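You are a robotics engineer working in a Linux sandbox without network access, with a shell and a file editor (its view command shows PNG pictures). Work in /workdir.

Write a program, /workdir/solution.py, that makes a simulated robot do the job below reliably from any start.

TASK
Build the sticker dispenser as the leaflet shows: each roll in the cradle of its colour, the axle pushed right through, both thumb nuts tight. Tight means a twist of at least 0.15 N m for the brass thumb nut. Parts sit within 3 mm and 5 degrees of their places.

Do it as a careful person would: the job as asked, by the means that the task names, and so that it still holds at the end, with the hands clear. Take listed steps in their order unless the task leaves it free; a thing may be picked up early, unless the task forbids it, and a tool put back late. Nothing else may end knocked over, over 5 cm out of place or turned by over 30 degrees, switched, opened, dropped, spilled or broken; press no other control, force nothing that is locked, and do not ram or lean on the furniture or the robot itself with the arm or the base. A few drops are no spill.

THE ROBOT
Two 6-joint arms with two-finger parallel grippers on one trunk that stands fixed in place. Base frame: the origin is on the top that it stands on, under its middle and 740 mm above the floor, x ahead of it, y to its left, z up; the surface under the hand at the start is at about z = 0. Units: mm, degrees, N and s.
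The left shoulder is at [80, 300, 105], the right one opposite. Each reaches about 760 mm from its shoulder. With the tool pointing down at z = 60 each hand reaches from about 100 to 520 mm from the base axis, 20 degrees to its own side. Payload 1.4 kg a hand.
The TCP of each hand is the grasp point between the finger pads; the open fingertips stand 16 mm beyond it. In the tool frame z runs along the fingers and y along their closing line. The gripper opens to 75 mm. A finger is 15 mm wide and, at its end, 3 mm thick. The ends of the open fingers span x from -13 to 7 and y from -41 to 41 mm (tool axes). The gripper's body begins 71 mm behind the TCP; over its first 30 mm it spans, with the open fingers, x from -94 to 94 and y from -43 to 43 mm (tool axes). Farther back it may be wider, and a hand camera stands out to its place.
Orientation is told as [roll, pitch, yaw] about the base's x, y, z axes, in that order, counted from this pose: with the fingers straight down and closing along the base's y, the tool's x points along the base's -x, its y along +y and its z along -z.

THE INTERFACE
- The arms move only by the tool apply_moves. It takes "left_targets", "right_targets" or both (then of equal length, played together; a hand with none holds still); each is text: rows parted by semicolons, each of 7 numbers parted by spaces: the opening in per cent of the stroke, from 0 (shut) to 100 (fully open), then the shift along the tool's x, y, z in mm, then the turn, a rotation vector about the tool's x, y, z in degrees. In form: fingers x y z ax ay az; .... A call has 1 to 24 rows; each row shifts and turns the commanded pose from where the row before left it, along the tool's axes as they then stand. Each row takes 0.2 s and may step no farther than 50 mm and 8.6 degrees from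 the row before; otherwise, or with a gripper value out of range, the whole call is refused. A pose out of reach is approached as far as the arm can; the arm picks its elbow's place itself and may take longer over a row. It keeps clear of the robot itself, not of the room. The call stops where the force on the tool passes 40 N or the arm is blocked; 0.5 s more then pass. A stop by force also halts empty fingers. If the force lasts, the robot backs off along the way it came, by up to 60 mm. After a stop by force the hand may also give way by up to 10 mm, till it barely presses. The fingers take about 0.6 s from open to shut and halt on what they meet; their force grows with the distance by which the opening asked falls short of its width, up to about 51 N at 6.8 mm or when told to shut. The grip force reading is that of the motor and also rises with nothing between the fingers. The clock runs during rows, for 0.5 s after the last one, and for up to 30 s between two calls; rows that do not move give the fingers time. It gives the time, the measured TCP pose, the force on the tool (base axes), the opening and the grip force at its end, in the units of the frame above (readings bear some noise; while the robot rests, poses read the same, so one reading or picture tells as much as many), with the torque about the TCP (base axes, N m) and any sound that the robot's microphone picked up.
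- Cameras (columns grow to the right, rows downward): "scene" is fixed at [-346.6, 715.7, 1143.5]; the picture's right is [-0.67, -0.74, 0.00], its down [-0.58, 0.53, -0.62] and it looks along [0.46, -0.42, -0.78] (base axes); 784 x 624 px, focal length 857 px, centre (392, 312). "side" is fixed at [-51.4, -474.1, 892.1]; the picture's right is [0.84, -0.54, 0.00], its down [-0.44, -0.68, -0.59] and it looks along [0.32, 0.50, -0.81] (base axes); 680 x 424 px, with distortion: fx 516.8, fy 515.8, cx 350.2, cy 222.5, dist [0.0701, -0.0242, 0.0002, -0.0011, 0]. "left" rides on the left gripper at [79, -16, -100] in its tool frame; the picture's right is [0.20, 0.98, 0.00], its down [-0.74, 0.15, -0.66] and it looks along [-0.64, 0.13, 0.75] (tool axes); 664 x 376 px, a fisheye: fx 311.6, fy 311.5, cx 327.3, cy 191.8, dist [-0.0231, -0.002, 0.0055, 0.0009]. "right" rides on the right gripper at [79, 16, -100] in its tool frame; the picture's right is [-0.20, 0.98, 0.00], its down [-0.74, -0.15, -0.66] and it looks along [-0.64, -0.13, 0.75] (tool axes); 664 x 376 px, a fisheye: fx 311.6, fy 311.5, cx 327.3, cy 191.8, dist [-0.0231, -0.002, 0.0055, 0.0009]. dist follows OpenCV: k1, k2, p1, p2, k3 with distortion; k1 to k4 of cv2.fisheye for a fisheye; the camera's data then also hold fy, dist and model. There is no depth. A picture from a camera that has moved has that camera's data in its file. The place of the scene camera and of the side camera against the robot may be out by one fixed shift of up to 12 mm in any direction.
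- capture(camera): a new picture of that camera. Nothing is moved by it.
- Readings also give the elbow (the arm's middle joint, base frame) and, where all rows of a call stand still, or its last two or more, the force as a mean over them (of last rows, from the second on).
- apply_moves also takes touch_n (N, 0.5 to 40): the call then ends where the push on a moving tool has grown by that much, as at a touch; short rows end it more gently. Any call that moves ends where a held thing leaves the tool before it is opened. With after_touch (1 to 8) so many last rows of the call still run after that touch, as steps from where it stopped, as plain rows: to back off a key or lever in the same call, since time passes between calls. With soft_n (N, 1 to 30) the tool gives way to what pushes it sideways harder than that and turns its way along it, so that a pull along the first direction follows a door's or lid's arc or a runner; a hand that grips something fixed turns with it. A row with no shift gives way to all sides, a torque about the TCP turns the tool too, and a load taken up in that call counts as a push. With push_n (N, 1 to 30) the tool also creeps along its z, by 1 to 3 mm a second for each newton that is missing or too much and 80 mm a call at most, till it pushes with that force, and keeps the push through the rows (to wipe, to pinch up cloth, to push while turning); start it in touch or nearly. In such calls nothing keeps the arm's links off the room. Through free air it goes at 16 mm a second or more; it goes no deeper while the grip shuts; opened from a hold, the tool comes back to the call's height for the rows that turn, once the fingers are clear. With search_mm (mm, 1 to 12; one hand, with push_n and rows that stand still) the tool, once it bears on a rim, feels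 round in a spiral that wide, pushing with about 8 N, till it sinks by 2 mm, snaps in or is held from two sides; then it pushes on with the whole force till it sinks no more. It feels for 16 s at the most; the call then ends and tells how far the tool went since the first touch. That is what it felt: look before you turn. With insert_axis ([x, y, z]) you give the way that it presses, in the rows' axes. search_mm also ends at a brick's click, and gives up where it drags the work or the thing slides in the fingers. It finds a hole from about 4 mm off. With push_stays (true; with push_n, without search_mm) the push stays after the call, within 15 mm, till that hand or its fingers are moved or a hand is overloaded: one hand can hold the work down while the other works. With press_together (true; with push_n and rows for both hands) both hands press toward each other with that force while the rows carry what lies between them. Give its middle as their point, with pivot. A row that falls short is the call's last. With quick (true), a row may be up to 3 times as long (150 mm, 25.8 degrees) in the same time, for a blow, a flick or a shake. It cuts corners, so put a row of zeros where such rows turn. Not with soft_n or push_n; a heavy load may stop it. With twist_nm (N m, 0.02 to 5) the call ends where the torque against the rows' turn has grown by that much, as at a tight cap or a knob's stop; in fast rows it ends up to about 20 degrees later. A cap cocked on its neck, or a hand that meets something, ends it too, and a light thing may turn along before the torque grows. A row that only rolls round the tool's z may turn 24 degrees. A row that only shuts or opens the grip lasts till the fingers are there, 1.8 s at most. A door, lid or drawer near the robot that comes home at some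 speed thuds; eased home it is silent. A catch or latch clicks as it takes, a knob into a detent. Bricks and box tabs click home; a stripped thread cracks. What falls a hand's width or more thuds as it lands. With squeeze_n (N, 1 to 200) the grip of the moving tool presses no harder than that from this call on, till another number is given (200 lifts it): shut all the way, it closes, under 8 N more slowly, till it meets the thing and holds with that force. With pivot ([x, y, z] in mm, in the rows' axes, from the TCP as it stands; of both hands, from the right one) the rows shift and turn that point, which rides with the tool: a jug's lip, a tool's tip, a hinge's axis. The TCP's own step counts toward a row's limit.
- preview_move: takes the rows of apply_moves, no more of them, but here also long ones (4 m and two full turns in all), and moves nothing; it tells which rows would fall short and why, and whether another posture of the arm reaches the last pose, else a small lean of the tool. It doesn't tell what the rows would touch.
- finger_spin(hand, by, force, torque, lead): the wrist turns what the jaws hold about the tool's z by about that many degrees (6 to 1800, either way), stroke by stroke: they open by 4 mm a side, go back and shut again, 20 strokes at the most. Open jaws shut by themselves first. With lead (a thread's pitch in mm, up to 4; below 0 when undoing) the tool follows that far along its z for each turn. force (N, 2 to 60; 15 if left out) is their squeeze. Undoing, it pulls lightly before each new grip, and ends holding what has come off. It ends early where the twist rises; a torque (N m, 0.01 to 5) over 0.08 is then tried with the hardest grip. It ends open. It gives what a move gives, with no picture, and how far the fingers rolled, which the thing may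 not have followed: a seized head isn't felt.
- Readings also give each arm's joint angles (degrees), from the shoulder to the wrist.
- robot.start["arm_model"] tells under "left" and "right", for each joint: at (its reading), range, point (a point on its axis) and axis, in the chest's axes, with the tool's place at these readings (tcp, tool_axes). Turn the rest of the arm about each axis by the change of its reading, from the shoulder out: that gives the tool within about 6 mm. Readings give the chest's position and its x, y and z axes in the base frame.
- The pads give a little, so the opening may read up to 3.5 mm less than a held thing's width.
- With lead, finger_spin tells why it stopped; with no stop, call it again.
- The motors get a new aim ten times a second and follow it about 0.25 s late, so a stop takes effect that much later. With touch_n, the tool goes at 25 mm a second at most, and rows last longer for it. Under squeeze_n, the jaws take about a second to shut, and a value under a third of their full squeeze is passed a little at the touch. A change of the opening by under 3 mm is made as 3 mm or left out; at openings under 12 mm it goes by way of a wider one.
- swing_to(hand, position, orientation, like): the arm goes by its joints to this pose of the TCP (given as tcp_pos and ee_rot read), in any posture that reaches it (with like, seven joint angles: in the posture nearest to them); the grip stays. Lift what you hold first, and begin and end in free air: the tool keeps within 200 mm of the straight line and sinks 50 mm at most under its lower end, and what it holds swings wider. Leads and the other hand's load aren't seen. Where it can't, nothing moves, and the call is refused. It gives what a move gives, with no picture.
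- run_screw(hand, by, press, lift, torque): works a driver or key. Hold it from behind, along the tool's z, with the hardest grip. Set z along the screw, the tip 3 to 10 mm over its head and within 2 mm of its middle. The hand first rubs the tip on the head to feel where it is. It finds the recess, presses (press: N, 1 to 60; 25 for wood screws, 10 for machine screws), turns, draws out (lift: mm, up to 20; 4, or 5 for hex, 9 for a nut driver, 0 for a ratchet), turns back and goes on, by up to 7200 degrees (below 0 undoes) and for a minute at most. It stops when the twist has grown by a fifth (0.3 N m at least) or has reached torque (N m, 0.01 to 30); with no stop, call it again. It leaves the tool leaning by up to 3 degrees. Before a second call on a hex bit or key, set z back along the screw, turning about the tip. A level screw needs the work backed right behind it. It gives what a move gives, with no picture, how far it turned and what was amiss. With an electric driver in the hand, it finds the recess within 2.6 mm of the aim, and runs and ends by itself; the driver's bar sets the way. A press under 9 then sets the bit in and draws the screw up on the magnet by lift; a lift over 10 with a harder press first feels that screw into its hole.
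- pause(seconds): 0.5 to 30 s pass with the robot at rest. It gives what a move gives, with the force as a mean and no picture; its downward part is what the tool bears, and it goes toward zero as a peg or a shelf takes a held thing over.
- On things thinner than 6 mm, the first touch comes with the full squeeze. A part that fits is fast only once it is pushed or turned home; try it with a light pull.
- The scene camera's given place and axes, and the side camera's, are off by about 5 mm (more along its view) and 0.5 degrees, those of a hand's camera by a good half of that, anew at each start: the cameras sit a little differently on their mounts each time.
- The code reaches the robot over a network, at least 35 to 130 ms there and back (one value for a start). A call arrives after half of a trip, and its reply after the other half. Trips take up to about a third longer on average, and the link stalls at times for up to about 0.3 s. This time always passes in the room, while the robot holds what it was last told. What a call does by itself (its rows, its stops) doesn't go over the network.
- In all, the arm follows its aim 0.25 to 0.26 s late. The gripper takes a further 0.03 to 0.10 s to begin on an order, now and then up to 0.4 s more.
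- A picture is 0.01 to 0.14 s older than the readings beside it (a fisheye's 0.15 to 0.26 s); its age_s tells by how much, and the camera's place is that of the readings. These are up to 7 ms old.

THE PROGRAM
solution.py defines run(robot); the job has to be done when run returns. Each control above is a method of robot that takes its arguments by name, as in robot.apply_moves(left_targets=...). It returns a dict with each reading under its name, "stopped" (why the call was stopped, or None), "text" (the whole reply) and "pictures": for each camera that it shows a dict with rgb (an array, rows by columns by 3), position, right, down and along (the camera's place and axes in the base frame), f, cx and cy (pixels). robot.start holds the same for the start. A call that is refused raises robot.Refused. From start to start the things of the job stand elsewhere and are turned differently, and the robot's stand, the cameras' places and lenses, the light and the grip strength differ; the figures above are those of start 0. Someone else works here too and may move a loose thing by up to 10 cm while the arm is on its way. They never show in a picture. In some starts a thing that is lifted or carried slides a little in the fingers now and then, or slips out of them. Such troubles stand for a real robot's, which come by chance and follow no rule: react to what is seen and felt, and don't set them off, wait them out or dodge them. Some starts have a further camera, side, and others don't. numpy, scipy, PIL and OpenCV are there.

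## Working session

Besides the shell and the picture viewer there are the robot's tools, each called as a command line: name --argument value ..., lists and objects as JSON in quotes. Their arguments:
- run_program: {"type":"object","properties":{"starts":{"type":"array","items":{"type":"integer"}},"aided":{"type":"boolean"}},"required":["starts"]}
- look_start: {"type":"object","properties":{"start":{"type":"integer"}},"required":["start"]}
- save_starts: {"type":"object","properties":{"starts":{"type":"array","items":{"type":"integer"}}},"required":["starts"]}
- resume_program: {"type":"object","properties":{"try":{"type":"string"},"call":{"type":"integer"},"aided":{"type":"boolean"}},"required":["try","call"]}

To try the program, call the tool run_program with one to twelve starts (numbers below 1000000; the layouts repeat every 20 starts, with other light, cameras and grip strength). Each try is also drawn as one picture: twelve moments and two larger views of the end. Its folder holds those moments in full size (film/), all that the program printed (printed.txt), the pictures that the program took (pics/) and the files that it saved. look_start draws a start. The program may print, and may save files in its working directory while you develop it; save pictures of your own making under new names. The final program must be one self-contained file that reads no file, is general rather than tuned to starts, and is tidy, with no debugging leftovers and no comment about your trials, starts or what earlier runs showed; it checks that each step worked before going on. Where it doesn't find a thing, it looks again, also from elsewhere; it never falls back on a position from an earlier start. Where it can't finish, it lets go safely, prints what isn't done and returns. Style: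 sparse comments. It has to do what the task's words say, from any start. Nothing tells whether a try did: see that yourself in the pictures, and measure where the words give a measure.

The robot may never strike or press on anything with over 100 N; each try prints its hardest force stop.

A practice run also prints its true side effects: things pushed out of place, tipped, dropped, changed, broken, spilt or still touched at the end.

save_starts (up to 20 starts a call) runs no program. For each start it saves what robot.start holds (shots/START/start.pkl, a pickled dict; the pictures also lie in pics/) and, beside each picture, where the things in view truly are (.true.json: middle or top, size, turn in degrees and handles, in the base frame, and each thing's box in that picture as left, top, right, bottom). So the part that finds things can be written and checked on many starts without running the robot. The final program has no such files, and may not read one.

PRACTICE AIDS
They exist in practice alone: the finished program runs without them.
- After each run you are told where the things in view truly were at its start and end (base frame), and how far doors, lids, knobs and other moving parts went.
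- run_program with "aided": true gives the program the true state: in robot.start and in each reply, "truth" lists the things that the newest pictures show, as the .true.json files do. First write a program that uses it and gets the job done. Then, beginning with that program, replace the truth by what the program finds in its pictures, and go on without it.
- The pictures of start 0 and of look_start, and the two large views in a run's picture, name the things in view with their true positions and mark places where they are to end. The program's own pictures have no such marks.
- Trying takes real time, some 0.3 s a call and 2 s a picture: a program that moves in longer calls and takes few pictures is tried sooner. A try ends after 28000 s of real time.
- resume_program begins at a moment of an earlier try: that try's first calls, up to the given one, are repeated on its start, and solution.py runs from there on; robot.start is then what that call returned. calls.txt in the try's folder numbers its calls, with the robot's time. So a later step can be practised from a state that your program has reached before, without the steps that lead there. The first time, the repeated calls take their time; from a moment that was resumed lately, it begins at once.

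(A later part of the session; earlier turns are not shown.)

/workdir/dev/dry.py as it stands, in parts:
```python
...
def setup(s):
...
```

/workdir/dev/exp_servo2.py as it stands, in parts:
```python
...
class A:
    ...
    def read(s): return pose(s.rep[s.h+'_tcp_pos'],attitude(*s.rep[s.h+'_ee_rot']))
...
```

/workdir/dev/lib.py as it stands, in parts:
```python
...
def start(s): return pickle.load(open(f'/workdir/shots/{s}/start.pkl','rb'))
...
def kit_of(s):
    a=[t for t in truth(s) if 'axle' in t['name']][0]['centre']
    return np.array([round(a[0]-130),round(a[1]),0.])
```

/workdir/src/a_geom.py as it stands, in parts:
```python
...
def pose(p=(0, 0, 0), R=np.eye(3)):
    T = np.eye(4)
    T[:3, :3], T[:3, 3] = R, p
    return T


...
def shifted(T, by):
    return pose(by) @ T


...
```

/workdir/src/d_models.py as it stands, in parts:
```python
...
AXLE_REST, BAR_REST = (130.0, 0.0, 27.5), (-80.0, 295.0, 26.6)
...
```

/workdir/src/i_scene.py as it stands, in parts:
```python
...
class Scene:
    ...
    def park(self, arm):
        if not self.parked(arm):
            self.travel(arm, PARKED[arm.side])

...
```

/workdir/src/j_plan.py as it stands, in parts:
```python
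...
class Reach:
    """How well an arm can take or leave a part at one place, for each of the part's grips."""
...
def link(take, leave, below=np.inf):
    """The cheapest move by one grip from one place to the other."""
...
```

```bash
cd /workdir && cat dev/dry.py; cat dev/ed.py; cat src/z_dev.py | head -170
```

```text
exec(open('/workdir/dev/lib.py').read())
import traceback
NUTS={0:[(147,-176,18),(129,-271,11,90)],1:[(230,-180,18),(215,-219,18)],2:[(230,-230,18),(259,-329,18)],3:[(191,-231,18),(129,-175,11,43)],4:[(252,-222,18),(176,-128,6)],
5:[(230,-130,18),(76,-167,6)],6:[(246,-281,18),(192,-338,18)],8:[(212,-124,18),(230,-80,18)],9:[(230,-230,18),(193,-300,18)],12:[(230,-80,18),(176,-187,6)],13:[(195,-174,18),(180,-130,18)],
15:[(125,-227,6),(180,-305,18)],16:[(230,-330,18),(166,-404,6)],18:[(230,-280,18),(223,-324,18)]}
class Fake:
    class Refused(Exception): pass
    def __init__(s,n):
        s.start=start(n); s.r=dict(s.start); s.r['stopped']=None; s.r['text']=''; s.t=0; s.grip=0
    def put(s,h,T):
        s.r[h+'_tcp_pos']=T[:3,3].copy(); s.r[h+'_ee_rot']=Rotation.from_matrix(T[:3,:3]@DOWN).as_euler('xyz',degrees=True)
    def apply_moves(s,left_targets=None,right_targets=None,**k):
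        h='left' if left_targets else 'right'; T=tcp(s.r,h)
        for row in (left_targets or right_targets).split(';'):
            v=np.array(row.split(),float); T=T@nudge(v[1:]); s.t+=.2
            q=joints(h,T)
            if spare(q)<-1.9: print('LIMIT',q)
        s.t+=.6; s.put(h,T); s.r[h+'_width']=max(v[0]*.755,s.grip if v[0]==0 else 0); return dict(s.r)
    def preview_move(s,left_targets=None,right_targets=None):
        h='left' if left_targets else 'right'; s.np=getattr(s,'np',0)+1
        if ';' in (left_targets or right_targets): return dict(text='ok')
        q=joints(h,tcp(s.r,h)@nudge(np.array((left_targets or right_targets).split(),float)[1:])); return dict(text='ok' if own_room(h,q)>-1 else 'fall short')
    def swing_to(s,**k): return dict(s.r)
    def finger_spin(s,**k): s.r['stopped']='twist'; r=dict(s.r); s.r['stopped']=None; return r
class V: pass
def look(self,arm):
    v=V(); v.tool=arm.T; v.T=arm.T@arm.mount; v.blockers=[]; v.located=True; self.robot.t+=.1; return v
Scene.look=look
def refit(self,part,views,T=None):
    m=self.move
    if norm(part.T[:3,3]-m.end[:3,3])<14 and norm(part.T[:3,3]-m.start[:3,3])>0.01: self.record(part,m.end)
    return True
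Job.refit=refit
Job.fit_held=lambda self,arm,views: arm.T@arm.hold
_pick=Job.pick
def pick(self,part,move,*a):
    self.move=move; self.robot.grip=move.grip.width; g=move.start@move.grip.T; e=move.end@move.grip.T
    self.out.append(f"{part.name.split()[0][:3]}:{move.arm.side[0]}{move.cost:.1f}"+('' if move.final else f'>{move.end[:2,3].round(0)}')+(f'w{move.grip.width}' if move.grip.width in(22,19.6) and 'nut' not in part.name else ''))
    return _pick(self,part,move,*a)
Job.pick=pick
_w=Job.watch
def watch(self,*a):
    r=_w(self,*a); self.out.append('W' if r else 'NOWATCH'); return r
Job.watch=watch
def tighten(self,nut):
    arm,tools=self.stroke(nut); self.out.append(f'T{arm.side[0]}{len(tools)}'); nut.tight=True; nut.T=nut.goal
Job.tighten=tighten
def fnd(self,p,views=()):
    p.T=pose((*self.move.end[:2,3],BOARD_TOP+6)); return True
Job.find=fnd
def setup(s):
    j=Job(Fake(s)); K=kit_of(s); j.belief.kit=pose(K); j.out=[]
    Arm.lag=staticmethod(lambda q: np.full(6,.001))
    for p in [*j.plates,j.axle,j.bar]: p.T=pose(p.near)
    for p in j.rolls:
        t=[t for t in truth(s) if t['name'].startswith(p.colour)][0]
        p.T=pose(t['centre']-K,turn(Z*(t['yaw']-90)))
    for p,n in zip(j.nuts,NUTS.get(s,[K+(-100,-260,18),K+(-100,-335,18)])): p.T=pose(np.array(n[:3])-K,turn(Y*(n[3] if len(n)>3 else 0)))
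    return j
if __name__=='__main__':
  for s in map(int,sys.argv[1:]):
    j=setup(s); t=time.time()
    try:
        for a in j.arms: j.park(a)
        for p in j.parts:
            if isinstance(p,Plate): p.T=p.goal
            else: j.install(p)
        for p in (j.plates[0],j.plates[3],j.plates[6],j.rolls[0],j.rolls[5]):
            j.pinch(p); a=[a for a in j.arms if not j.parked(a)][0]; j.out.append(f'P{a.side[0]}{np.degrees(np.arccos(-a.T[2,2])):.0f}')
        j.axle.T=shifted(j.axle.goal,-3*Y); j.install(j.axle)
    except Exception as e:
        print(repr(e)) if isinstance(e,Trouble) else traceback.print_exc()
    print(s,' '.join(j.out),f'previews {getattr(j.robot,"np",0)} sim {j.robot.t:.0f} cpu {time.time()-t:.0f}',flush=True)
def sub(f, a, b):
    s=open('/workdir/src/'+f).read()
    assert s.count(a)==1, (f,a,s.count(a))
    open('/workdir/src/'+f,'w').write(s.replace(a,b))
def between(f, a, b, new):
    s=open('/workdir/src/'+f).read()
    i=s.index(a); j=s.index(b,i) if b else len(s)
    open('/workdir/src/'+f,'w').write(s[:i]+new+s[j:])


# ---- dev instrumentation (not in the final file)
import pickle, time, traceback, sys
np.set_printoptions(precision=2, suppress=True, linewidth=200)
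LOG, CALLS = [], []
STATE = dict(n=0, job=None)
def _t():
    j = STATE['job']
    return max(a.reply['time_s'] for a in j.arms) if j else 0
def _items(job, view):
    return [(p.name, type(p).__name__, T) for p in job.parts for shape, T, m in view.blockers if shape is p.shape]
def wrap(cls, name, after):
    f = getattr(cls, name)
    def g(self, *a, **k):
        r = f(self, *a, **k)
        after(self, r, *a, **k)
        return r
    setattr(cls, name, g)
def _snap(job, v, arm):
    STATE['job'] = job; STATE['n'] += 1; v.n = STATE['n']; v.T0 = v.tool; job.last = v
    v.rec = dict(n=v.n, side=arm.side, rgb=v.raw, lens=v.lens, T=v.T, tool=v.tool, width=arm.width, q=arm.q, items=_items(job, v), fits=[], t=_t(), mount=arm.mount,
                 partner=(job.other(arm).T, job.other(arm).width), balance=v.balance)
    v.rec['call'] = job.robot.n
    if not LOG and BOOT: v.rec.update(boot=STATE['boot'], arms=BOOT['arms'])
    LOG.append(v.rec)
_vi = View.__init__
def _vinit(self, picture):
    _vi(self, picture); self.raw = picture['rgb']
View.__init__ = _vinit
wrap(Scene, 'snap', _snap)
def _loc(job, f, v, arm, guess=None):
    v.rec.update(board=job.board, T=v.T, tool=v.tool, items=_items(job, v), mount=arm.mount, balance=v.balance)
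    print(f'[{_t():.0f}] pic {v.n} {arm.side} kit {f.share:.2f}/{f.count:.0f}', gap(v.T0, v.tool), '' if v.located else 'NOT LOCATED')
wrap(Scene, 'localise', _loc)
wrap(Belief, 'unsettle', lambda b, r, *a: print('  BASE SLID', a))
wrap(Belief, 'loosen', lambda b, r, *a: print('  LOOSEN', a))
wrap(Scene, 'calibrate_camera', lambda j, f, arm, v: print('  mount', arm.side, f'{f.share:.2f}', arm.mount[:3, 3]))
_align = align
def align(views, shape, *a, **k):
    STATE['fit'] = _align(views, shape, *a, **k); return STATE['fit']
_fh = Job.fit_held
def _held(job, arm, views):
    p = arm.part; h0 = arm.hold; T = _fh(job, arm, views)
    f = _align(views, p.shape, T, (.05,) * 6, None, (2,))
    for v in views: v.rec['fits'].append((p.name, type(p).__name__, T))
    print(f'  held {p.name} {f.share:.2f}/{f.count:.0f} v{len(views)}', 'sure' if arm.sure else 'UNSURE', 'at', gap(p.nearest_twin(p.goal, T), T).round(1), 'hold', arm.hold[:3, 3].round(1), 'chg', gap(h0, arm.hold)[[0, 2, 4]].round(1))
    return T
Job.fit_held = _held
def _refit(job, ok, p, views, *a, **k):
    f = STATE['fit']
    for v in views: v.rec['fits'].append((p.name, type(p).__name__, p.T if ok else f.T))
    print(f'  refit {p.name} {"ok" if ok else "FAILED"} {rating(p, views, f, True):.2f} n{f.count:.0f}', *((p.T[:3, 3].round(1), 'off %.1f mm %.1f deg' % p.off(p.T, p.goal)) if ok else ()))
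wrap(Job, 'refit', _refit)
_detect = detect
def detect(p, views, *a):
    t = time.process_time(); m, T = _detect(p, views, *a)
    print(f'  detect {p.name} {m:.2f}', [v.n for v in views], *((T[:3, 3].round(1), 'y', T[:3, 1], 'z', T[:3, 2]) if T is not None else ()), f'{time.process_time() - t:.0f}s')
    return m, T
_gauge = Job.gauge
def _g(job, p, views):
    ok = _gauge(job, p, views); f = _align(views, p.shape, p.T if ok else p.goal, (.05,) * 6, None, (2,))
    for v in views: v.rec['fits'].append((p.name, type(p).__name__, f.T))
    print(f'  gauge {p.name} {"ok" if ok else "FAILED"} {f.share:.2f}/{f.count:.0f}', gap(p.goal, f.T).round(1)); return ok
Job.gauge = _g
_pinch = Job.pinch
def _p(job, p):
    print('PINCH', p.name); _pinch(job, p)
Job.pinch = _p
wrap(Arm, 'preview', lambda a, t, qs: 'short' in t and print('    preview', a.side, len(qs), t[:160].replace('\n', ' ')))
wrap(Job, 'study', lambda j, ok, p, T, *a: print('  study', p.name, ok, p.T[:3, 3] if ok else ''))
wrap(Job, 'watch', lambda j, ok, *a: print('  watch', ok))
_note = Arm.note
def _n(self, reply):
    _note(self, reply)
    heard = [l for l in reply.get('text', '').split('\n') if l and not l.startswith(('left_', 'right_', 'chest', 'time_s', 'left joints allow', 'right joints allow', 'stops so far', 'head pan'))]
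    if reply.get('stopped') or heard: print('    REPLY', reply.get('stopped'), heard)
    if hasattr(self, 'command'): CALLS.append(dict(side=self.side, t=reply['time_s'], cmd=joints(self.side, self.command), q=self.q, gap=gap(self.command, self.reading), droop=self.droop.copy(), heading=self.heading.copy(), part=self.part and self.part.name, F=reply[self.side + '_contact_force'], ja=reply[self.side + '_joint angles'], by=sys._getframe(3).f_code.co_name))
Arm.note = _n
_shake = Arm.shake
def _sh(self, T, *a, **k):
    b = gap(T, self.T); r = _shake(self, T, *a, **k); print('    shake', b.round(1), '->', gap(T, self.T).round(1)); return r
Arm.shake = _sh
wrap(Arm, 'line', lambda s, r, T, *a, **k: print('    line err', gap(T, s.T).round(1), 'F', s.reply[s.side + '_contact_force']))
wrap(Arm, 'set_opening', lambda s, r, w, **k: print('    opening', w, '->', s.width, s.reply[s.side + '_grasp_force']))
wrap(Scene, 'travel', lambda j, r, arm, q, *a, **k: print(f'  [{arm.reply["time_s"]:.0f}] travel', arm.side, q.round(0), 'err', gap(j.belief.frames(arm.side, q)[-1], arm.T).round(1)))
_plan = plan
def plan(scene, part, *a, **k):
    t = time.process_time(); m = _plan(scene, part, *a, **k)
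    print('PLAN', part.name, m.arm.side, f'cost {m.cost:.1f}', 'final' if m.final else f'via {m.end[:3, 3]}', 'w', m.grip.width, 'z', (m.start @ m.grip.T)[:3, 2], (m.end @ m.grip.T)[:3, 2], f'{time.process_time() - t:.1f}s')
    return m
_work = Job.work
def _w(self):
    try: _work(self)
    except Exception as e:
        if not isinstance(e, Trouble): traceback.print_exc(file=sys.stdout)
        raise
Job.work = _w
_run = run
SKIP = ()
_install = Job.install
def _inst(self, part):
    if not any(k in part.name for k in SKIP): _install(self, part)
Job.install = _inst
_review = Job.review
def _rev(self, parts):
    _review(self, parts); print('REVIEW wrong:', [p.name for p in parts if not p.home()]); truth(self, 'review')
Job.review = _rev
_strain = Job.strain
def _st(arm, poses, idle):
    r = _strain(arm, poses, idle); print('STRAIN', arm.side, f'z {poses[0][2, 3] - 14:.1f} idle {idle:.2f} most {r:.2f} turned {norm(gap(poses[0], arm.T)[3:]):.0f}'); return r
Job.strain = staticmethod(_st)
wrap(Arm, 'drive', lambda s, r, qs, **k: k.get('twist_nm') and print('WIND', s.side, r, f'z {s.T[2, 3] - 14:.1f}', s.reply[s.side + '_wrist_torque'][2]))
BOOT, CALL0, experiment = None, 0, None
class Proxy:
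    def __init__(self, robot): self._r, self.n, self.start, self.Refused = robot, CALL0, dict(robot.start), robot.Refused
    def __getattr__(self, name):
        f = getattr(self._r, name)
        def g(**k):
            self.n += 1
            return f(**k)
        return g
def truth(job, label=''):
    if not job.robot.start.get('truth'): return
    r = job.robot.capture(camera='scene')
    things = sorted(r['truth'], key=lambda t: t['centre'][1])
    o = (inv(job.belief.base()) @ job.board)[:2, 3]
    o = [min(v, key=lambda a: abs(a - c)) for v, c in zip(((280, 330), range(-70, 181, 50)), o)]
    print('TRUTH', label, o)
    for kind, unit_ in (('plate', 0), ('roll', 16.5), ('axle', 0)):
        print('   ', kind, *[f"{t['centre'][0] - o[0]:.0f},{(t['centre'][1] - o[1] - unit_ + 16.5) % 33 - 16.5:.1f},{t['centre'][2]:.0f}/{t.get('tilt')}" for t in things if kind in t['name']], sep='  ')
_survey = Job.survey
def _sv(self):
    if not BOOT: return _survey(self)
    b = self.belief; b.kit, b.x, b.P, self.board = BOOT['kit'], BOOT['x'], BOOT['P'], BOOT['board']
    STATE['job'] = self; STATE['boot'] = (b.kit, b.x.copy(), b.P.copy())
    for arm in self.arms:
        arm.mount, arm.balance = BOOT['arms'][arm.side]['mount'], BOOT['arms'][arm.side]['balance']
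    for p in self.parts:
        if p.name in BOOT['parts']: self.record(p, BOOT['parts'][p.name])
    if experiment:
        experiment(self); raise Trouble('experiment over')
Job.survey = _sv
def run(robot):
    t = time.time()
    robot = Proxy(robot)
    if BOOT:
        robot.start['pictures'] = {s: {**a['lens'], 'rgb': np.zeros((376, 664, 3), 'u1')} for s, a in BOOT['arms'].items()}
    try:
        _run(robot)
        print('END', f'{_t():.0f}')
    except Exception:
        traceback.print_exc(file=sys.stdout)
    finally:
        j = STATE['job']
        if j: print('kit', inv(j.belief.base())[:3, 3])
        print(f'real {time.time() - t:.0f}s cpu {time.process_time():.0f}s pics {STATE["n"]}')
        for r in LOG: r['rgb'] = cv2.imencode('.png', r['rgb'])[1]
        pickle.dump(LOG, open('log.pkl', 'wb')); pickle.dump(CALLS, open('calls.pkl', 'wb'))
        print(' ' * 3000)
```

```bash
cd /workdir && cat src/d_models.py; grep -n "PLAN axle" -A6 runs/029_start68/printed.txt | cut -c1-180 | head -60
```

```text
# ---------------------------------------------------------------- shapes
# Places are in the kit's frame: origin under the middle of the cradles, y along the axle, z up from the table.

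BOARD_TOP, SLOT_FLOOR, WEDGE_TOP, AXLE_LEVEL, SHOULDER_TOP, STUD_TOP = 12.0, 22.0, 37.0, 57.5, 37.8, 51.8
BOARD_X, BOARD_Y, BASE_X, BASE_Y = (-139.5, 178.5), (-439.5, 439.5), (-75.6, 49.5), (-129.6, 129.6)
SLOTS = 33.0 * np.arange(-3, 4)
CRADLES = dict(zip(('orange', 'red', 'blue', 'green', 'yellow', 'purple'), 33.0 * (np.arange(6) - 2.5)))
STUDS = np.array([(-62.0, -114.0), (-62.0, 114.0)])
RACK = [np.array([60.0, 176.0 + 39 * k, 36.0]) for k in range(7)]
AXLE_REST, BAR_REST = (130.0, 0.0, 27.5), (-80.0, 295.0, 26.6)
PEGS = [(-100.0, -260.0), (-100.0, -340.0)]
CHOCKS = list(itertools.product((-15.0, 95.0), (-215.0, -300.0, -385.0)))
KNUCKLE = -10.4


def on_base(place, within=0.0):
    return BASE_X[0] - within < place[0] < BASE_X[1] + within and abs(place[1]) < BASE_Y[1] + within


def mirrored(outline, middle=0.0):
    return [[(middle + s * x, z) for x, z in outline] for s in (1, -1)]


def build_base():
    """The base's lower edges are left out, since its shadow blurs them."""
    base = Shape().solid(box(BASE_X, BASE_Y, (BOARD_TOP, 21.6)), DARK, 2).solid(box((-46, 46), (-113, 113), (19, 29.6)))
    base.rows = [row for row in base.rows if base.corners[list(row[:2]), 2].max() > BOARD_TOP]
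    for y in CRADLES.values():
        for outline in mirrored([(9.8, 29.85), (25.9, 30.1), (25.9, 36.9), (19.4, 36.8)]):
            base.solid(prism(outline, (y - 11, y + 11)), VIVID, 2)
    for x, y in STUDS:
        base.solid(lathe((x, y, 0), Z, [(21.6, 7), (SHOULDER_TOP, 7)], 24), PLAIN, 1.5, True)
        base.solid(lathe((x, y, 0), Z, [(SHOULDER_TOP - 1, 3), (49.6, 3), (STUD_TOP, 2)], 16), PLAIN, 1)
    return base.done()


def build_board():
    board = Shape().solid(box(BOARD_X, BOARD_Y, (BOARD_TOP - 0.3, BOARD_TOP)), PLAIN, 6, hides=False)
    for x, y in CHOCKS:
        for outline in mirrored([(10, 12), (25.5, 12), (25.5, 19.3), (19.4, 18.5)], x):
            board.solid(prism(outline, (y - 10.8, y + 10.8)), VIVID, 3)
    for x in (35, 85):
        board.solid(box((x - 4.8, x + 4.8), (162, 424), (BOARD_TOP, 22)), VIVID, 3)
    for y in (-60, 80):
        for outline in mirrored([(0, 12), (16, 12), (16, 29.2), (5.3, 29.2), (0, 22)], 130):
            board.solid(prism(outline, (y - 4.85, y + 4.85)), VIVID, 2)
    for y in (220, 370):
        board.solid(box((-99.6, -60.4), (y - 4.5, y + 4.5), (BOARD_TOP, 24.2)), VIVID, 2)
    return board.done()


def build_surroundings():
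    """The table and the board, both a little low so that fingers may skim them; pegs, leaflet, tray, wall and shelves."""
    room = Shape().solid(box((-900, 900), (-1200, 1200), (-50, -3))).solid(box(BOARD_X, BOARD_Y, (-3, BOARD_TOP - 3)))
    for x, y in PEGS:
        room.solid(lathe((x, y, 0), Z, [(BOARD_TOP - 3, 2.3), (20, 2.3)], 8))
    room.solid(prism([(183, 0), (235, 290), (330, 290), (330, 0)], (-225, 225)))
    room.solid(box((-900, 900), (-790, -690), (0, 1200))).solid(box((400, 900), (-690, 700), (0, 1200)))
    return room.solid(box((-185, 200), (-680, -463), (0, 62))).done()


def build_plate():
    outline = sum(mirrored([(38, -24), (40, -20.6), (40, -8.3), (16, 24)]), [])
    plate = Shape().solid(prism(outline, (-1.5, 1.5)), PLAIN, 2, True)
    for s in (1, -1):
        plate.rim(ring((0, 1.5 * s, 11.5), Y, 4.9, 16), s * Y, PLAIN)
        for x, z, facing in ((16, 24, (0.45, 0, 0.9)), (40, -8.3, (0.95, 0, 0.3))):
            plate.rim(np.linspace((s * x, -0.7, z), (s * x, 0.7, z), 6), np.multiply(facing, (s, 1, 1)), PLAIN)
    return plate.done()


def build_roll():
    roll = Shape().solid(lathe((0, 0, 0), Y, [(-11, 27.85), (11, 27.85)], 48), PLAIN, 3, True)
    for s in (1, -1):
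        roll.rim(ring((0, 11 * s, 0), Y, 12.7, 20), s * Y, PLAIN)
        roll.paint(lathe((0, 11 * s, 0), Y, [(0, 17), (0, 24)], 16), s * Y)
    return roll.paint(ring((0, 0, 0), Y, 27.85), ring((0, 0, 0), Y, 1)).done()


def build_axle():
    axle = Shape().solid(lathe((0, 0, 0), Y, [(-103, 3.85), (116.5, 3.85), (123, 1.6)], 16), PLAIN, 2)
    axle.solid(lathe((0, 0, 0), Y, [(-122.3, 9.8), (-101.6, 9.8)], 32), VIVID, 1.5)
    for y in (-118, -112, -106):
        axle.paint(ring((0, y, 0), Y, 9.8, 20), ring((0, 0, 0), Y, 1, 20))
    return axle.done()


def build_bar():
    bar = Shape().solid(box((-10, 10), (-126, 126), (-2.3, 2.3)), PLAIN, 2.5, True)
    for y, s in itertools.product((-114, 114), (1, -1)):
        bar.rim(ring((0, y, 2.3 * s), Z, 3.55, 20), s * Z, PLAIN)
    for side in (10 * X, -10 * X, 2.3 * Z, -2.3 * Z):
        bar.paint(side + np.outer(range(-105, 106, 15), Y), side)
    return bar.done()


def build_nut():
    nut = Shape().solid(lathe((0, 0, 0), Z, [(-6, 11), (6, 11)], 40), PLAIN, 1.5, True)
    for s in (1, -1):
        nut.rim(ring((0, 0, 6 * s), Z, 3, 12), s * Z, PLAIN)
        nut.paint(lathe((0, 0, 6 * s), Z, [(0, 6), (0, 9)], 12), s * Z)
    return nut.paint(ring((0, 0, 0), Z, 11, 24), ring((0, 0, 0), Z, 1, 24)).done()


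def build_finger(way, near):
    """A finger whose pad lies in y = 0; the one on the camera's side has a thicker root."""
    tip = [(6.2, 0, 15.3), (-4.6, 0, 15.3), (6.2, 2.9, 15.3), (-4.6, 2, 15.3), (-18.5, 0.3, 1.4)]
    middle = [(6, 0.6, KNUCKLE), (-27.5, 0.6, KNUCKLE), (6, 7.5, KNUCKLE), (-27.5, 5, KNUCKLE)]
    root = [(8.9, 3.8, -56), (-69, 3.8, -56), (8.9, 26.2, -62) if near else (8.9, 21.6, -53.4), (-69, 15, -56)]
    finger = Shape().solid(np.array(tip + middle) * [1, way, 1], DARK, 1).solid(np.array(middle + root) * [1, way, 1], DARK, 1.5)
    return finger.solid(box((-60, 10), (2 * way, 24 * way), (-75, -60 if near else -55))).done()


BASE, BOARD, ROOM = build_base(), build_board(), build_surroundings()
PALM = Shape().solid(box((-94, 10), (-46, 46), (-101, -68))).solid(lathe((-44, 0, 0), Z, [(-190, 36), (-101, 36)], 10)).done()
HEEL = np.array([(x, y, z) for x, z in ((-50, -33), (-60, -41), (-70, -46), (-81, -50), (-92, -52.5), (-92, -64)) for y in (1, 9, 17)])
CAMERA_BODY = Shape().solid(prism([(0, -101), (0, -125), (80, -135), (104, -108), (88, -86), (55, -90)], (-40, 40))).done()
PLATE, ROLL, AXLE, BAR, NUT = build_plate(), build_roll(), build_axle(), build_bar(), build_nut()
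342:PLAN axle left cost 1.9 final w 19.6 z [ 0.   -0.17 -0.98] [ 0.49 -0.17 -0.85] 0.5s
343-  [470] travel left [-33.  43.  56.  73.  -5. -58.] err [ 1.3 -0.5  1.  -0.1 -0.6  0.2]
344-[470] pic 80 left kit 0.83/258 [ 0.38  1.84 -0.5   0.13  0.05  0.25] 
345-  refit axle ok 0.79 n89 [130.3   0.2  27.4] off 133.5 mm 0.6 deg
346-    line err [-0.5 -0.3  0.3 -0.3 -0.  -0.3] F [1.3, 0.6, 1.6]
347-    line err [ 0.1 -0.   1.2 -0.2 -0.1  0.1] F [1.0, 0.6, 1.2]
348-    opening 0 -> 19.1 54.4
--
604:PLAN axle left cost 5.1 final w 19.6 z [ 0.   -0.29 -0.96] [ 0.16 -0.34 -0.93] 1.2s
605-  [778] travel left [-34.  41.  59.  67. -11. -58.] err [ 0.7  0.1  1.6 -0.  -0.2  0.3]
606-[778] pic 138 left kit 0.90/277 [ 0.2   2.05 -0.3   0.06  0.13  0.23] 
607-  refit axle ok 0.73 n89 [130.1 -32.2  28.9] off 137.4 mm 3.7 deg
608-    line err [-0.4 -1.   1.2 -0.3 -0.3 -0.3] F [0.3, 0.8, 1.0]
609-    line err [-0.1 -0.   0.9 -0.3  0.   0. ] F [0.6, 0.4, 2.9]
610-    opening 0 -> 18.7 53.8
--
819:PLAN axle right cost 5.1 final w 19.6 z [ 0.02  0.52 -0.85] [-0.15  0.5  -0.85] 1.3s
820-  [1068] travel right [32. 45. 57. 62. 27. 49.] err [-0.4 -0.6 -1.1 -0.3  0.2  0.1]
821-[1068] pic 180 right kit 0.57/148 [ 0.7  -1.18  0.87  0.02 -0.07 -0.23] 
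822-  refit axle ok 0.49 n161 [131.6 -30.9  26.1] off 138.2 mm 2.5 deg
823-    line err [-1.4  0.   0.9 -0.1  0.1  0.2] F [-1.2, -2.5, 1.6]
824-    opening 0 -> 18.7 54.1
825-    line err [-2.6 -1.9 -6.  -0.6  1.  -0. ] F [-4.4, -2.4, -3.0]
```

```bash
cd /workdir && export OMP_NUM_THREADS=1 && cat > dev/t_axplan.py <<'EOF'
exec(open('/workdir/dev/dry.py').read().split("if __name__")[0])
for s in map(int,sys.argv[1:]):
    j=setup(s)
    for a in j.arms: j.park(a)
    for p in j.plates+j.rolls: p.T=p.goal
    part=j.axle
    ending={'passing': lambda tools: [shifted(tools, (0, y, z)) for y, z in ((-80, 0), (-160, 0), (-238, 0), (-232, 20))]}
    obstacles=j.obstacles(without=part)
    out=[]
    for dy in (0,-30):
      T=pose(AXLE_REST+dy*Y)
      for arm in j.arms:
        m=link(Reach(j,arm,part,T,True,obstacles),Reach(j,arm,part,part.goal,False,obstacles,**ending))
        out.append(f"dy{dy} {arm.side[0]} {m.cost:.1f}"+(f" w{m.grip.width} z{(m.start@m.grip.T)[:3,2].round(2)}>{(m.end@m.grip.T)[:3,2].round(2)}" if m.arm else ''))
    print(s,kit_of(s),*out,sep='\n   ')
EOF
python dev/t_axplan.py 4 5 8 12 13 0 2>&1 | cut -c1-160
```

```text
4
   [330. 130.   0.]
   dy0 l 4.3 w19.6 z[ 0.   -0.34 -0.94]>[ 0.6  -0.34 -0.72]
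   dy0 r 5.1 w19.6 z[ 0.    0.5  -0.87]>[ 0.    0.5  -0.87]
   dy-30 l 4.7 w19.6 z[ 0.   -0.34 -0.94]>[ 0.6  -0.34 -0.72]
   dy-30 r 5.1 w19.6 z[ 0.    0.5  -0.87]>[ 0.    0.5  -0.87]
5
   [330. 130.   0.]
   dy0 l 4.3 w19.6 z[ 0.   -0.34 -0.94]>[ 0.6  -0.34 -0.72]
   dy0 r 5.1 w19.6 z[ 0.    0.5  -0.87]>[ 0.    0.5  -0.87]
   dy-30 l 4.7 w19.6 z[ 0.   -0.34 -0.94]>[ 0.6  -0.34 -0.72]
   dy-30 r 5.1 w19.6 z[ 0.    0.5  -0.87]>[ 0.    0.5  -0.87]
8
   [330. 180.   0.]
   dy0 l 1.9 w19.6 z[ 0.   -0.17 -0.98]>[ 0.49 -0.17 -0.85]
   dy0 r 5.2 w19.6 z[ 0.15  0.5  -0.85]>[ 0.    0.5  -0.87]
   dy-30 l 2.3 w19.6 z[ 0.   -0.34 -0.94]>[ 0.32 -0.34 -0.88]
   dy-30 r 5.1 w19.6 z[ 0.    0.5  -0.87]>[ 0.    0.5  -0.87]
12
   [330. 180.   0.]
   dy0 l 1.9 w19.6 z[ 0.   -0.17 -0.98]>[ 0.49 -0.17 -0.85]
   dy0 r 5.2 w19.6 z[ 0.15  0.5  -0.85]>[ 0.    0.5  -0.87]
   dy-30 l 2.3 w19.6 z[ 0.   -0.34 -0.94]>[ 0.32 -0.34 -0.88]
   dy-30 r 5.1 w19.6 z[ 0.    0.5  -0.87]>[ 0.    0.5  -0.87]
13
   [280. 130.   0.]
   dy0 l 3.1 w19.6 z[ 0.   -0.34 -0.94]>[ 0.47 -0.34 -0.81]
   dy0 r 5.1 w19.6 z[ 0.    0.5  -0.87]>[ 0.    0.5  -0.87]
   dy-30 l 3.1 w19.6 z[ 0.   -0.34 -0.94]>[ 0.47 -0.34 -0.81]
   dy-30 r 5.1 w19.6 z[ 0.    0.5  -0.87]>[ 0.    0.5  -0.87]
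0
   [280.  80.   0.]
   dy0 l 8.9 w19.6 z[ 0.   -0.34 -0.94]>[ 0.81 -0.34 -0.47]
   dy0 r 5.1 w19.6 z[ 0.    0.5  -0.87]>[ 0.    0.5  -0.87]
   dy-30 l 9.0 w19.6 z[ 0.16 -0.34 -0.93]>[ 0.81 -0.34 -0.47]
   dy-30 r 5.1 w19.6 z[ 0.    0.5  -0.87]>[ 0.    0.5  -0.87]
```

```bash
cd /workdir && grep -E "^PLAN|^PINCH|^REVIEW|Trying|gauge (axle|plate 1 )|STRAIN|built" runs/029_start100/printed.txt | sed -n '15,80p' | cut -c1-150
```

```text
PLAN orange roll left cost 1.7 final w 55 z [-0.06 -0.3  -0.95] [-0.   -0.17 -0.98] 0.4s
  gauge plate 1 ok 0.78/151 [-0.4 -0.  -0.   0.2 -0.   0.1]
REVIEW wrong: []
PLAN axle right cost 5.1 final w 19.6 z [ 0.    0.5  -0.87] [ 0.    0.5  -0.87] 1.5s
  gauge plate 1 ok 0.93/77 [-0.3  2.5 -0.2 -6.9 -0.  -0.1]
  gauge axle ok 0.74/84 [-1.2  2.4 -1.   0.   0.   0. ]
REVIEW wrong: ['plate 1', 'plate 3', 'plate 6']
PINCH plate 1
  gauge plate 1 ok 0.90/141 [-0.6  0.2 -0.1 -0.3 -0.1 -0.1]
  gauge axle ok 0.83/84 [-1.1 -2.3 -1.1  0.   0.   0. ]
REVIEW wrong: ['axle']
PLAN axle left cost 0.3 final w 19.6 z [ 0.17  0.   -0.98] [ 0.17  0.   -0.98] 0.8s
  gauge plate 1 ok 0.93/73 [-0.4  2.5 -0.2 -6.9 -0.  -0.1]
  gauge axle ok 0.74/79 [-0.9  2.1 -0.6  0.   0.  -0. ]
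REVIEW wrong: ['plate 1', 'orange roll']
PINCH plate 1
  gauge plate 1 ok 0.87/156 [-0.2  0.1 -0.  -0.3 -0.1  0.2]
  gauge axle ok 0.75/78 [ 0.5 -2.7 -0.7  0.  -0.   0. ]
REVIEW wrong: ['axle', 'orange roll']
PLAN axle left cost 0.3 final w 19.6 z [ 0.17  0.   -0.98] [ 0.17  0.   -0.98] 0.8s
  gauge plate 1 ok 0.96/81 [-0.1  2.5 -0.2 -6.9 -0.  -0.1]
  gauge axle ok 0.75/85 [-0.4  2.7 -0.7  0.   0.  -0. ]
REVIEW wrong: ['plate 1', 'orange roll']
PINCH plate 1
  gauge plate 1 ok 0.86/153 [ 0.1  0.  -0.   0.  -0.   0. ]
  gauge axle ok 0.80/101 [  1.2 -11.5  -0.4   0.   -0.    0. ]
REVIEW wrong: ['axle', 'orange roll']
PLAN axle left cost 0.3 final w 19.6 z [ 0.17  0.   -0.98] [ 0.17  0.   -0.98] 0.6s
  gauge plate 1 ok 0.92/76 [ 0.1  2.6 -0.2 -7.1 -0.  -0.2]
  gauge axle ok 0.72/78 [ 0.1  3.1 -0.8  0.   0.   0. ]
REVIEW wrong: ['plate 1', 'plate 2', 'plate 7', 'orange roll']
PINCH plate 1
  gauge plate 1 ok 0.88/153 [-0.   0.3 -0.1 -0.4 -0.1  0. ]
  gauge axle ok 0.79/86 [ 0.  -2.5 -0.7  0.  -0.  -0. ]
REVIEW wrong: ['orange roll']
PINCH orange roll
  gauge plate 1 ok 0.98/88 [-0.   0.4 -0.  -1.2 -0.  -0. ]
  gauge axle ok 0.70/76 [-0.1 -2.  -0.5  0.   0.  -0. ]
REVIEW wrong: []
PLAN peel bar left cost 1.0 final w 20 z [ 0.  0. -1.] [ 0.  0. -1.] 0.1s
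PLAN thumb nut 1 left cost 1.0 final w 22 z [-0.17 -0.08 -0.98] [-0.04  0.17 -0.98] 0.1s
Trying again: the thumb nut 1 slipped out.
PLAN thumb nut 1 left cost 2.9 final w 22 z [-0.15 -0.07 -0.99] [ 0.04  0.17 -0.98] 0.2s
STRAIN left z 49.1 idle 0.11 most 0.32 turned 16
STRAIN left z 49.0 idle 0.11 most 0.40 turned 19
PLAN thumb nut 2 right cost 10.5 via [ -55.   -255.     24.09] w 22 z [-0.03 -0.5  -0.86] [ 0.    0.67 -0.74] 1.1s
PLAN thumb nut 2 right cost 0.1 final w 22 z [-0. -0. -1.] [ 0.  0. -1.] 0.0s
Trying again: the thumb nut 2 slid down its stud, so it has to be turned over.
PLAN thumb nut 2 right cost 11.8 via [ -55.   -255.     22.95] w 22 z [ 0.78  0.45 -0.42] [ 0.23 -0.42 -0.88] 2.6s
Trying again: the thumb nut 2 slipped out.
PLAN thumb nut 2 left cost 4.7 via [ -55.   -255.     22.95] w 22 z [ 0.61  0.09 -0.79] [-0.   -0.42 -0.91] 1.5s
PLAN thumb nut 2 right cost 2.1 via [ -55.   -255.     23.15] w 22 z [-0.    0.64 -0.77] [-0.26  0.   -0.97] 0.5s
PLAN thumb nut 2 right cost 0.2 final w 22 z [ 0.02  0.02 -1.  ] [ 0.  0. -1.] 0.1s
STRAIN left z 49.2 idle 0.10 most 0.30 turned 13
STRAIN left z 49.0 idle 0.10 most 0.36 turned 16
  gauge plate 1 ok 0.79/92 [-0.1  0.2 -0.1 -0.3 -0.1 -0.1]
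  gauge axle ok 0.76/82 [-0.2 -2.  -0.6  0.  -0.  -0. ]
REVIEW wrong: []
The dispenser is built.
```

```bash
cd /workdir && for s in 83 84 95 85 76 77 78 79 66 68 72; do echo "== $s"; grep -E "^PLAN axle|^PINCH|^REVIEW|gauge (axle|plate 1 )" runs/029_start$s/printed.txt | sed -n '/PLAN axle/,$p' | sed -E 's/gauge (axle|plate 1) (ok|FAILED) [0-9./]+/\1/; s/ +/ /g; s/PLAN axle ([a-z]+) cost ([0-9.]+).*/PLAN \1/' | tr '\n' '|' | cut -c1-700; echo; done
```

```text
== 83
PLAN right| plate 1 [-0.2 2.5 -0.2 -6.9 -0. -0. ]| axle [ 0.1 3.4 -0.6 0. 0. 0. ]|REVIEW wrong: ['plate 1', 'plate 5', 'plate 7', 'yellow roll']|PINCH plate 1| plate 1 [-0.5 0.2 -0.1 -0.4 -0.1 -0.2]| axle [ 0.2 -1.1 -0.5 0. 0. 0. ]|REVIEW wrong: ['yellow roll']|PINCH yellow roll| plate 1 [-0.4 0.2 -0.1 -0.2 -0. -0.2]| axle [ 0.2 -1.4 -0.7 0. 0. 0. ]|REVIEW wrong: []| plate 1 [-0.5 0.4 -0. -0.6 -0. -0.3]| axle [ 0. -1. -0.6 0. 0. -0. ]|REVIEW wrong: []|

== 84
PLAN left| axle [ 1. 0.4 -0.4 0. 0. 0. ]| plate 1 [ 0.2 2.6 -0.1 -6.8 -0. -0. ]| axle [ 1. -0.5 0.1 -0. 0. 0. ]|REVIEW wrong: ['plate 1', 'plate 2', 'plate 3', 'plate 6', 'orange roll']|PINCH plate 1| plate 1 [ 0.3 0. -0. 0.1 -0. -0.1]| axle [ 1.2 0.1 -0.8 0. -0. 0. ]|REVIEW wrong: ['plate 2', 'plate 3', 'plate 6', 'orange roll']|PINCH plate 2| plate 1 [ 0.2 0.5 -0.1 -0.9 -0. -0.1]| axle [ 1.2 0.3 -0.6 0. -0. 0. ]|REVIEW wrong: ['plate 3', 'orange roll']|PINCH plate 3| plate 1 [ 0.2 0. -0. 0.1 0. -0.1]| axle [ 1.1 -0.4 -0.4 0. -0. 0. ]|REVIEW wrong: ['orange roll']|PINCH orange roll| plate 1 [ 0.2 0. -0. 0.1 -0. -0.1]| axle [ 0.9 -0.2 -0.3 -0. -0. 0. ]|REVIEW wrong: ['orange roll']|PINCH ora

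== 95
PLAN right| plate 1 [-0.4 0.4 -0. -1. -0. 0. ]| axle [-0.4 -0.4 -0.7 0. -0. -0. ]|REVIEW wrong: ['orange roll']|PINCH orange roll| plate 1 [-0.5 0.3 -0. -1. -0. -0. ]| axle [-0.3 -0.5 -0.8 0. -0. 0. ]|REVIEW wrong: []| plate 1 [-0.7 0.6 0. -0.9 -0.1 -0.1]| axle [-0.6 -0.3 -0.7 0. 0. 0. ]|REVIEW wrong: ['orange roll']|PINCH orange roll| plate 1 [-0.6 0.2 -0. -0.4 -0. -0.1]| axle [-0.5 -0.4 -0.8 0. -0. 0. ]|REVIEW wrong: []|

== 85
PLAN left| axle [ 1.1 -2. -0.2 0. 0. 0. ]|PLAN left| plate 1 [-0.2 2.5 -0.2 -6.8 -0. -0.2]| axle [ 0.4 1. -0.9 -0. -0. 0. ]|REVIEW wrong: ['plate 1', 'plate 2', 'plate 7', 'orange roll']|PINCH plate 1| plate 1 [-0.3 0.1 -0. -0.2 -0.1 -0.1]| axle [ 0.4 -2.9 -0.8 0. -0. 0. ]|REVIEW wrong: ['axle', 'orange roll']|PLAN left| plate 1 [-0.4 0.2 -0. -0.5 -0. -0.1]| axle [-0.1 0.3 -0.8 0. 0. -0. ]|REVIEW wrong: ['orange roll']|PINCH orange roll| plate 1 [-0.4 0.3 -0.1 -0.4 -0.1 -0.1]| axle [-0.1 0.3 -0.9 0. 0. -0. ]|REVIEW wrong: []| plate 1 [-0.6 0.4 -0.1 -0.5 -0.1 -0.3]| axle [-0.4 0.7 -0.8 0. -0. -0. ]|REVIEW wrong: []|

== 76
PLAN right| plate 1 [-0.4 0.2 -0. -1. 0. 0.1]| axle [-0.2 -0.6 -0. -0. 0. -0. ]|REVIEW wrong: ['yellow roll']|PINCH yellow roll| plate 1 [-0.4 -0. 0. -0.1 -0. 0. ]| axle [ 0. -0.7 -0.5 0. -0. 0. ]|REVIEW wrong: ['plate 6']|PINCH plate 6| plate 1 [-0.4 -0.1 -0.1 0.1 -0. 0.1]| axle [-0. -0.9 -0.7 0. -0. 0. ]|REVIEW wrong: ['plate 6']|PINCH plate 6| plate 1 [-0.5 -0.1 -0. 0. -0. 0.1]| axle [ 0.1 -1.1 -1. 0. 0. 0. ]|REVIEW wrong: []| plate 1 [-0.6 0.2 -0.1 -0.2 -0.1 -0.1]| axle [-0.7 -0.1 -0.9 0. 0. -0. ]|REVIEW wrong: []|

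== 77
PLAN right| plate 1 [-0. 0. -0. -0.7 0. -0. ]| axle [ 0.1 0.3 -0.6 0. 0. 0. ]|REVIEW wrong: ['orange roll']|PINCH orange roll| plate 1 [-0.2 0.4 -0. -1.1 -0. 0.1]| axle [ 0.2 -0. -0.8 0. 0. 0. ]|REVIEW wrong: []| plate 1 [-0.8 0. -0. -0.3 -0. -0. ]| axle [-0.6 0.2 -0.8 0. 0. 0. ]|REVIEW wrong: []|

== 78
PLAN right| plate 1 [-0.1 2.2 -0.1 -5.7 0. 0.1]| axle [-0.8 1. -0.4 0. 0. -0. ]|REVIEW wrong: ['plate 1', 'plate 2', 'plate 3', 'plate 4', 'plate 6', 'plate 7']|PINCH plate 1| plate 1 [-0.2 -0.1 -0. -0. -0. 0. ]| axle [-0.9 -2.9 -1. 0. -0. -0. ]|REVIEW wrong: ['axle', 'orange roll']|PLAN right| plate 1 [-0.2 -0.1 -0. -0.2 -0. -0. ]| axle [-0.4 0.4 -0.3 0. 0. -0. ]|REVIEW wrong: []| plate 1 [ 0.1 0.4 0. -0.4 0.1 -0.5]| axle [ 0.3 0.1 -0.6 0. 0. 0. ]|REVIEW wrong: ['orange roll']|PINCH orange roll| plate 1 [-0.1 0.1 -0. -0.2 -0. -0.4]| axle [ 0.2 0.1 -0.8 0. -0. 0. ]|REVIEW wrong: []|

== 79
PLAN right| plate 1 [-0.2 2.3 -0.2 -6.2 -0. -0.1]| axle [ 0.6 2.5 -1. 0. -0. 0. ]|REVIEW wrong: ['plate 1', 'plate 6']|PINCH plate 1| plate 1 [-0.4 -0.1 -0. 0.4 -0. -0. ]| axle [ 0.7 -0.9 -1. 0. -0. 0. ]|REVIEW wrong: []| plate 1 [-0.6 0.2 -0. -0.4 -0. 0.1]| axle [ 0.1 -0.2 -0.2 0. 0. 0. ]|REVIEW wrong: []|

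== 66
PLAN right| plate 1 [-0.5 1.1 -0. -3.6 -0. -0.1]| axle [ 0. 0.6 -0.4 0. 0. -0. ]|REVIEW wrong: ['plate 1', 'orange roll']|PINCH plate 1| plate 1 [-0.6 -0.1 -0. -0.1 -0. -0. ]| axle [-0. -0.7 -0.7 0. -0. 0. ]|REVIEW wrong: ['orange roll']|PINCH orange roll| plate 1 [-0.7 -0.1 -0. 0.1 -0. -0. ]| axle [-0.2 -0.7 -0.3 -0. -0. 0. ]|REVIEW wrong: []| plate 1 [-1.2 0.3 -0. -0.3 -0.1 -0.4]| axle [-0.9 -0.1 -0.3 -0. -0. 0. ]|REVIEW wrong: []|

== 68
PLAN left|PLAN left|PLAN right| plate 1 [ 0. 2.2 -0.2 -6. -0. -0.1]| axle [-0.6 2.4 -0.9 0. 0. -0. ]|REVIEW wrong: ['plate 1', 'plate 5', 'plate 6', 'orange roll']|PINCH plate 1| plate 1 [ 0.4 0.1 -0. -0. -0.1 -0.1]| axle [ 1.4 -0.3 0.1 0. -0. 0. ]|REVIEW wrong: ['orange roll']|PINCH orange roll| plate 1 [ 0.5 0.1 -0. 0.1 -0. -0.1]| axle [ 1.4 -1. 0.2 -0. -0. 0. ]|REVIEW wrong: []| plate 1 [ 0.3 0.2 -0. -0.2 -0. -0.2]| axle [ 1.4 -1.5 -0.3 0. -0. 0. ]|REVIEW wrong: []|

== 72
PLAN left| plate 1 [-0.5 2.4 -0.2 -6.6 -0. -0.1]| axle [-0.5 2.5 -0.8 0. 0. 0. ]|REVIEW wrong: ['plate 1', 'plate 6', 'orange roll']|PINCH plate 1| plate 1 [-0.6 0.1 -0. -0.3 -0. 0.1]| axle [-0.5 -0.5 -1.2 0. 0. 0. ]|REVIEW wrong: []| plate 1 [-0.6 0.3 -0.1 -0.5 -0. 0.3]| axle [-1. 0.8 -0.4 0. 0. -0. ]|REVIEW wrong: ['orange roll']|PINCH orange roll| plate 1 [-0.6 0.2 -0.1 -0.5 -0.1 0. ]| axle [-0.9 0.4 -0.9 0. 0. -0. ]|REVIEW wrong: []|
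```

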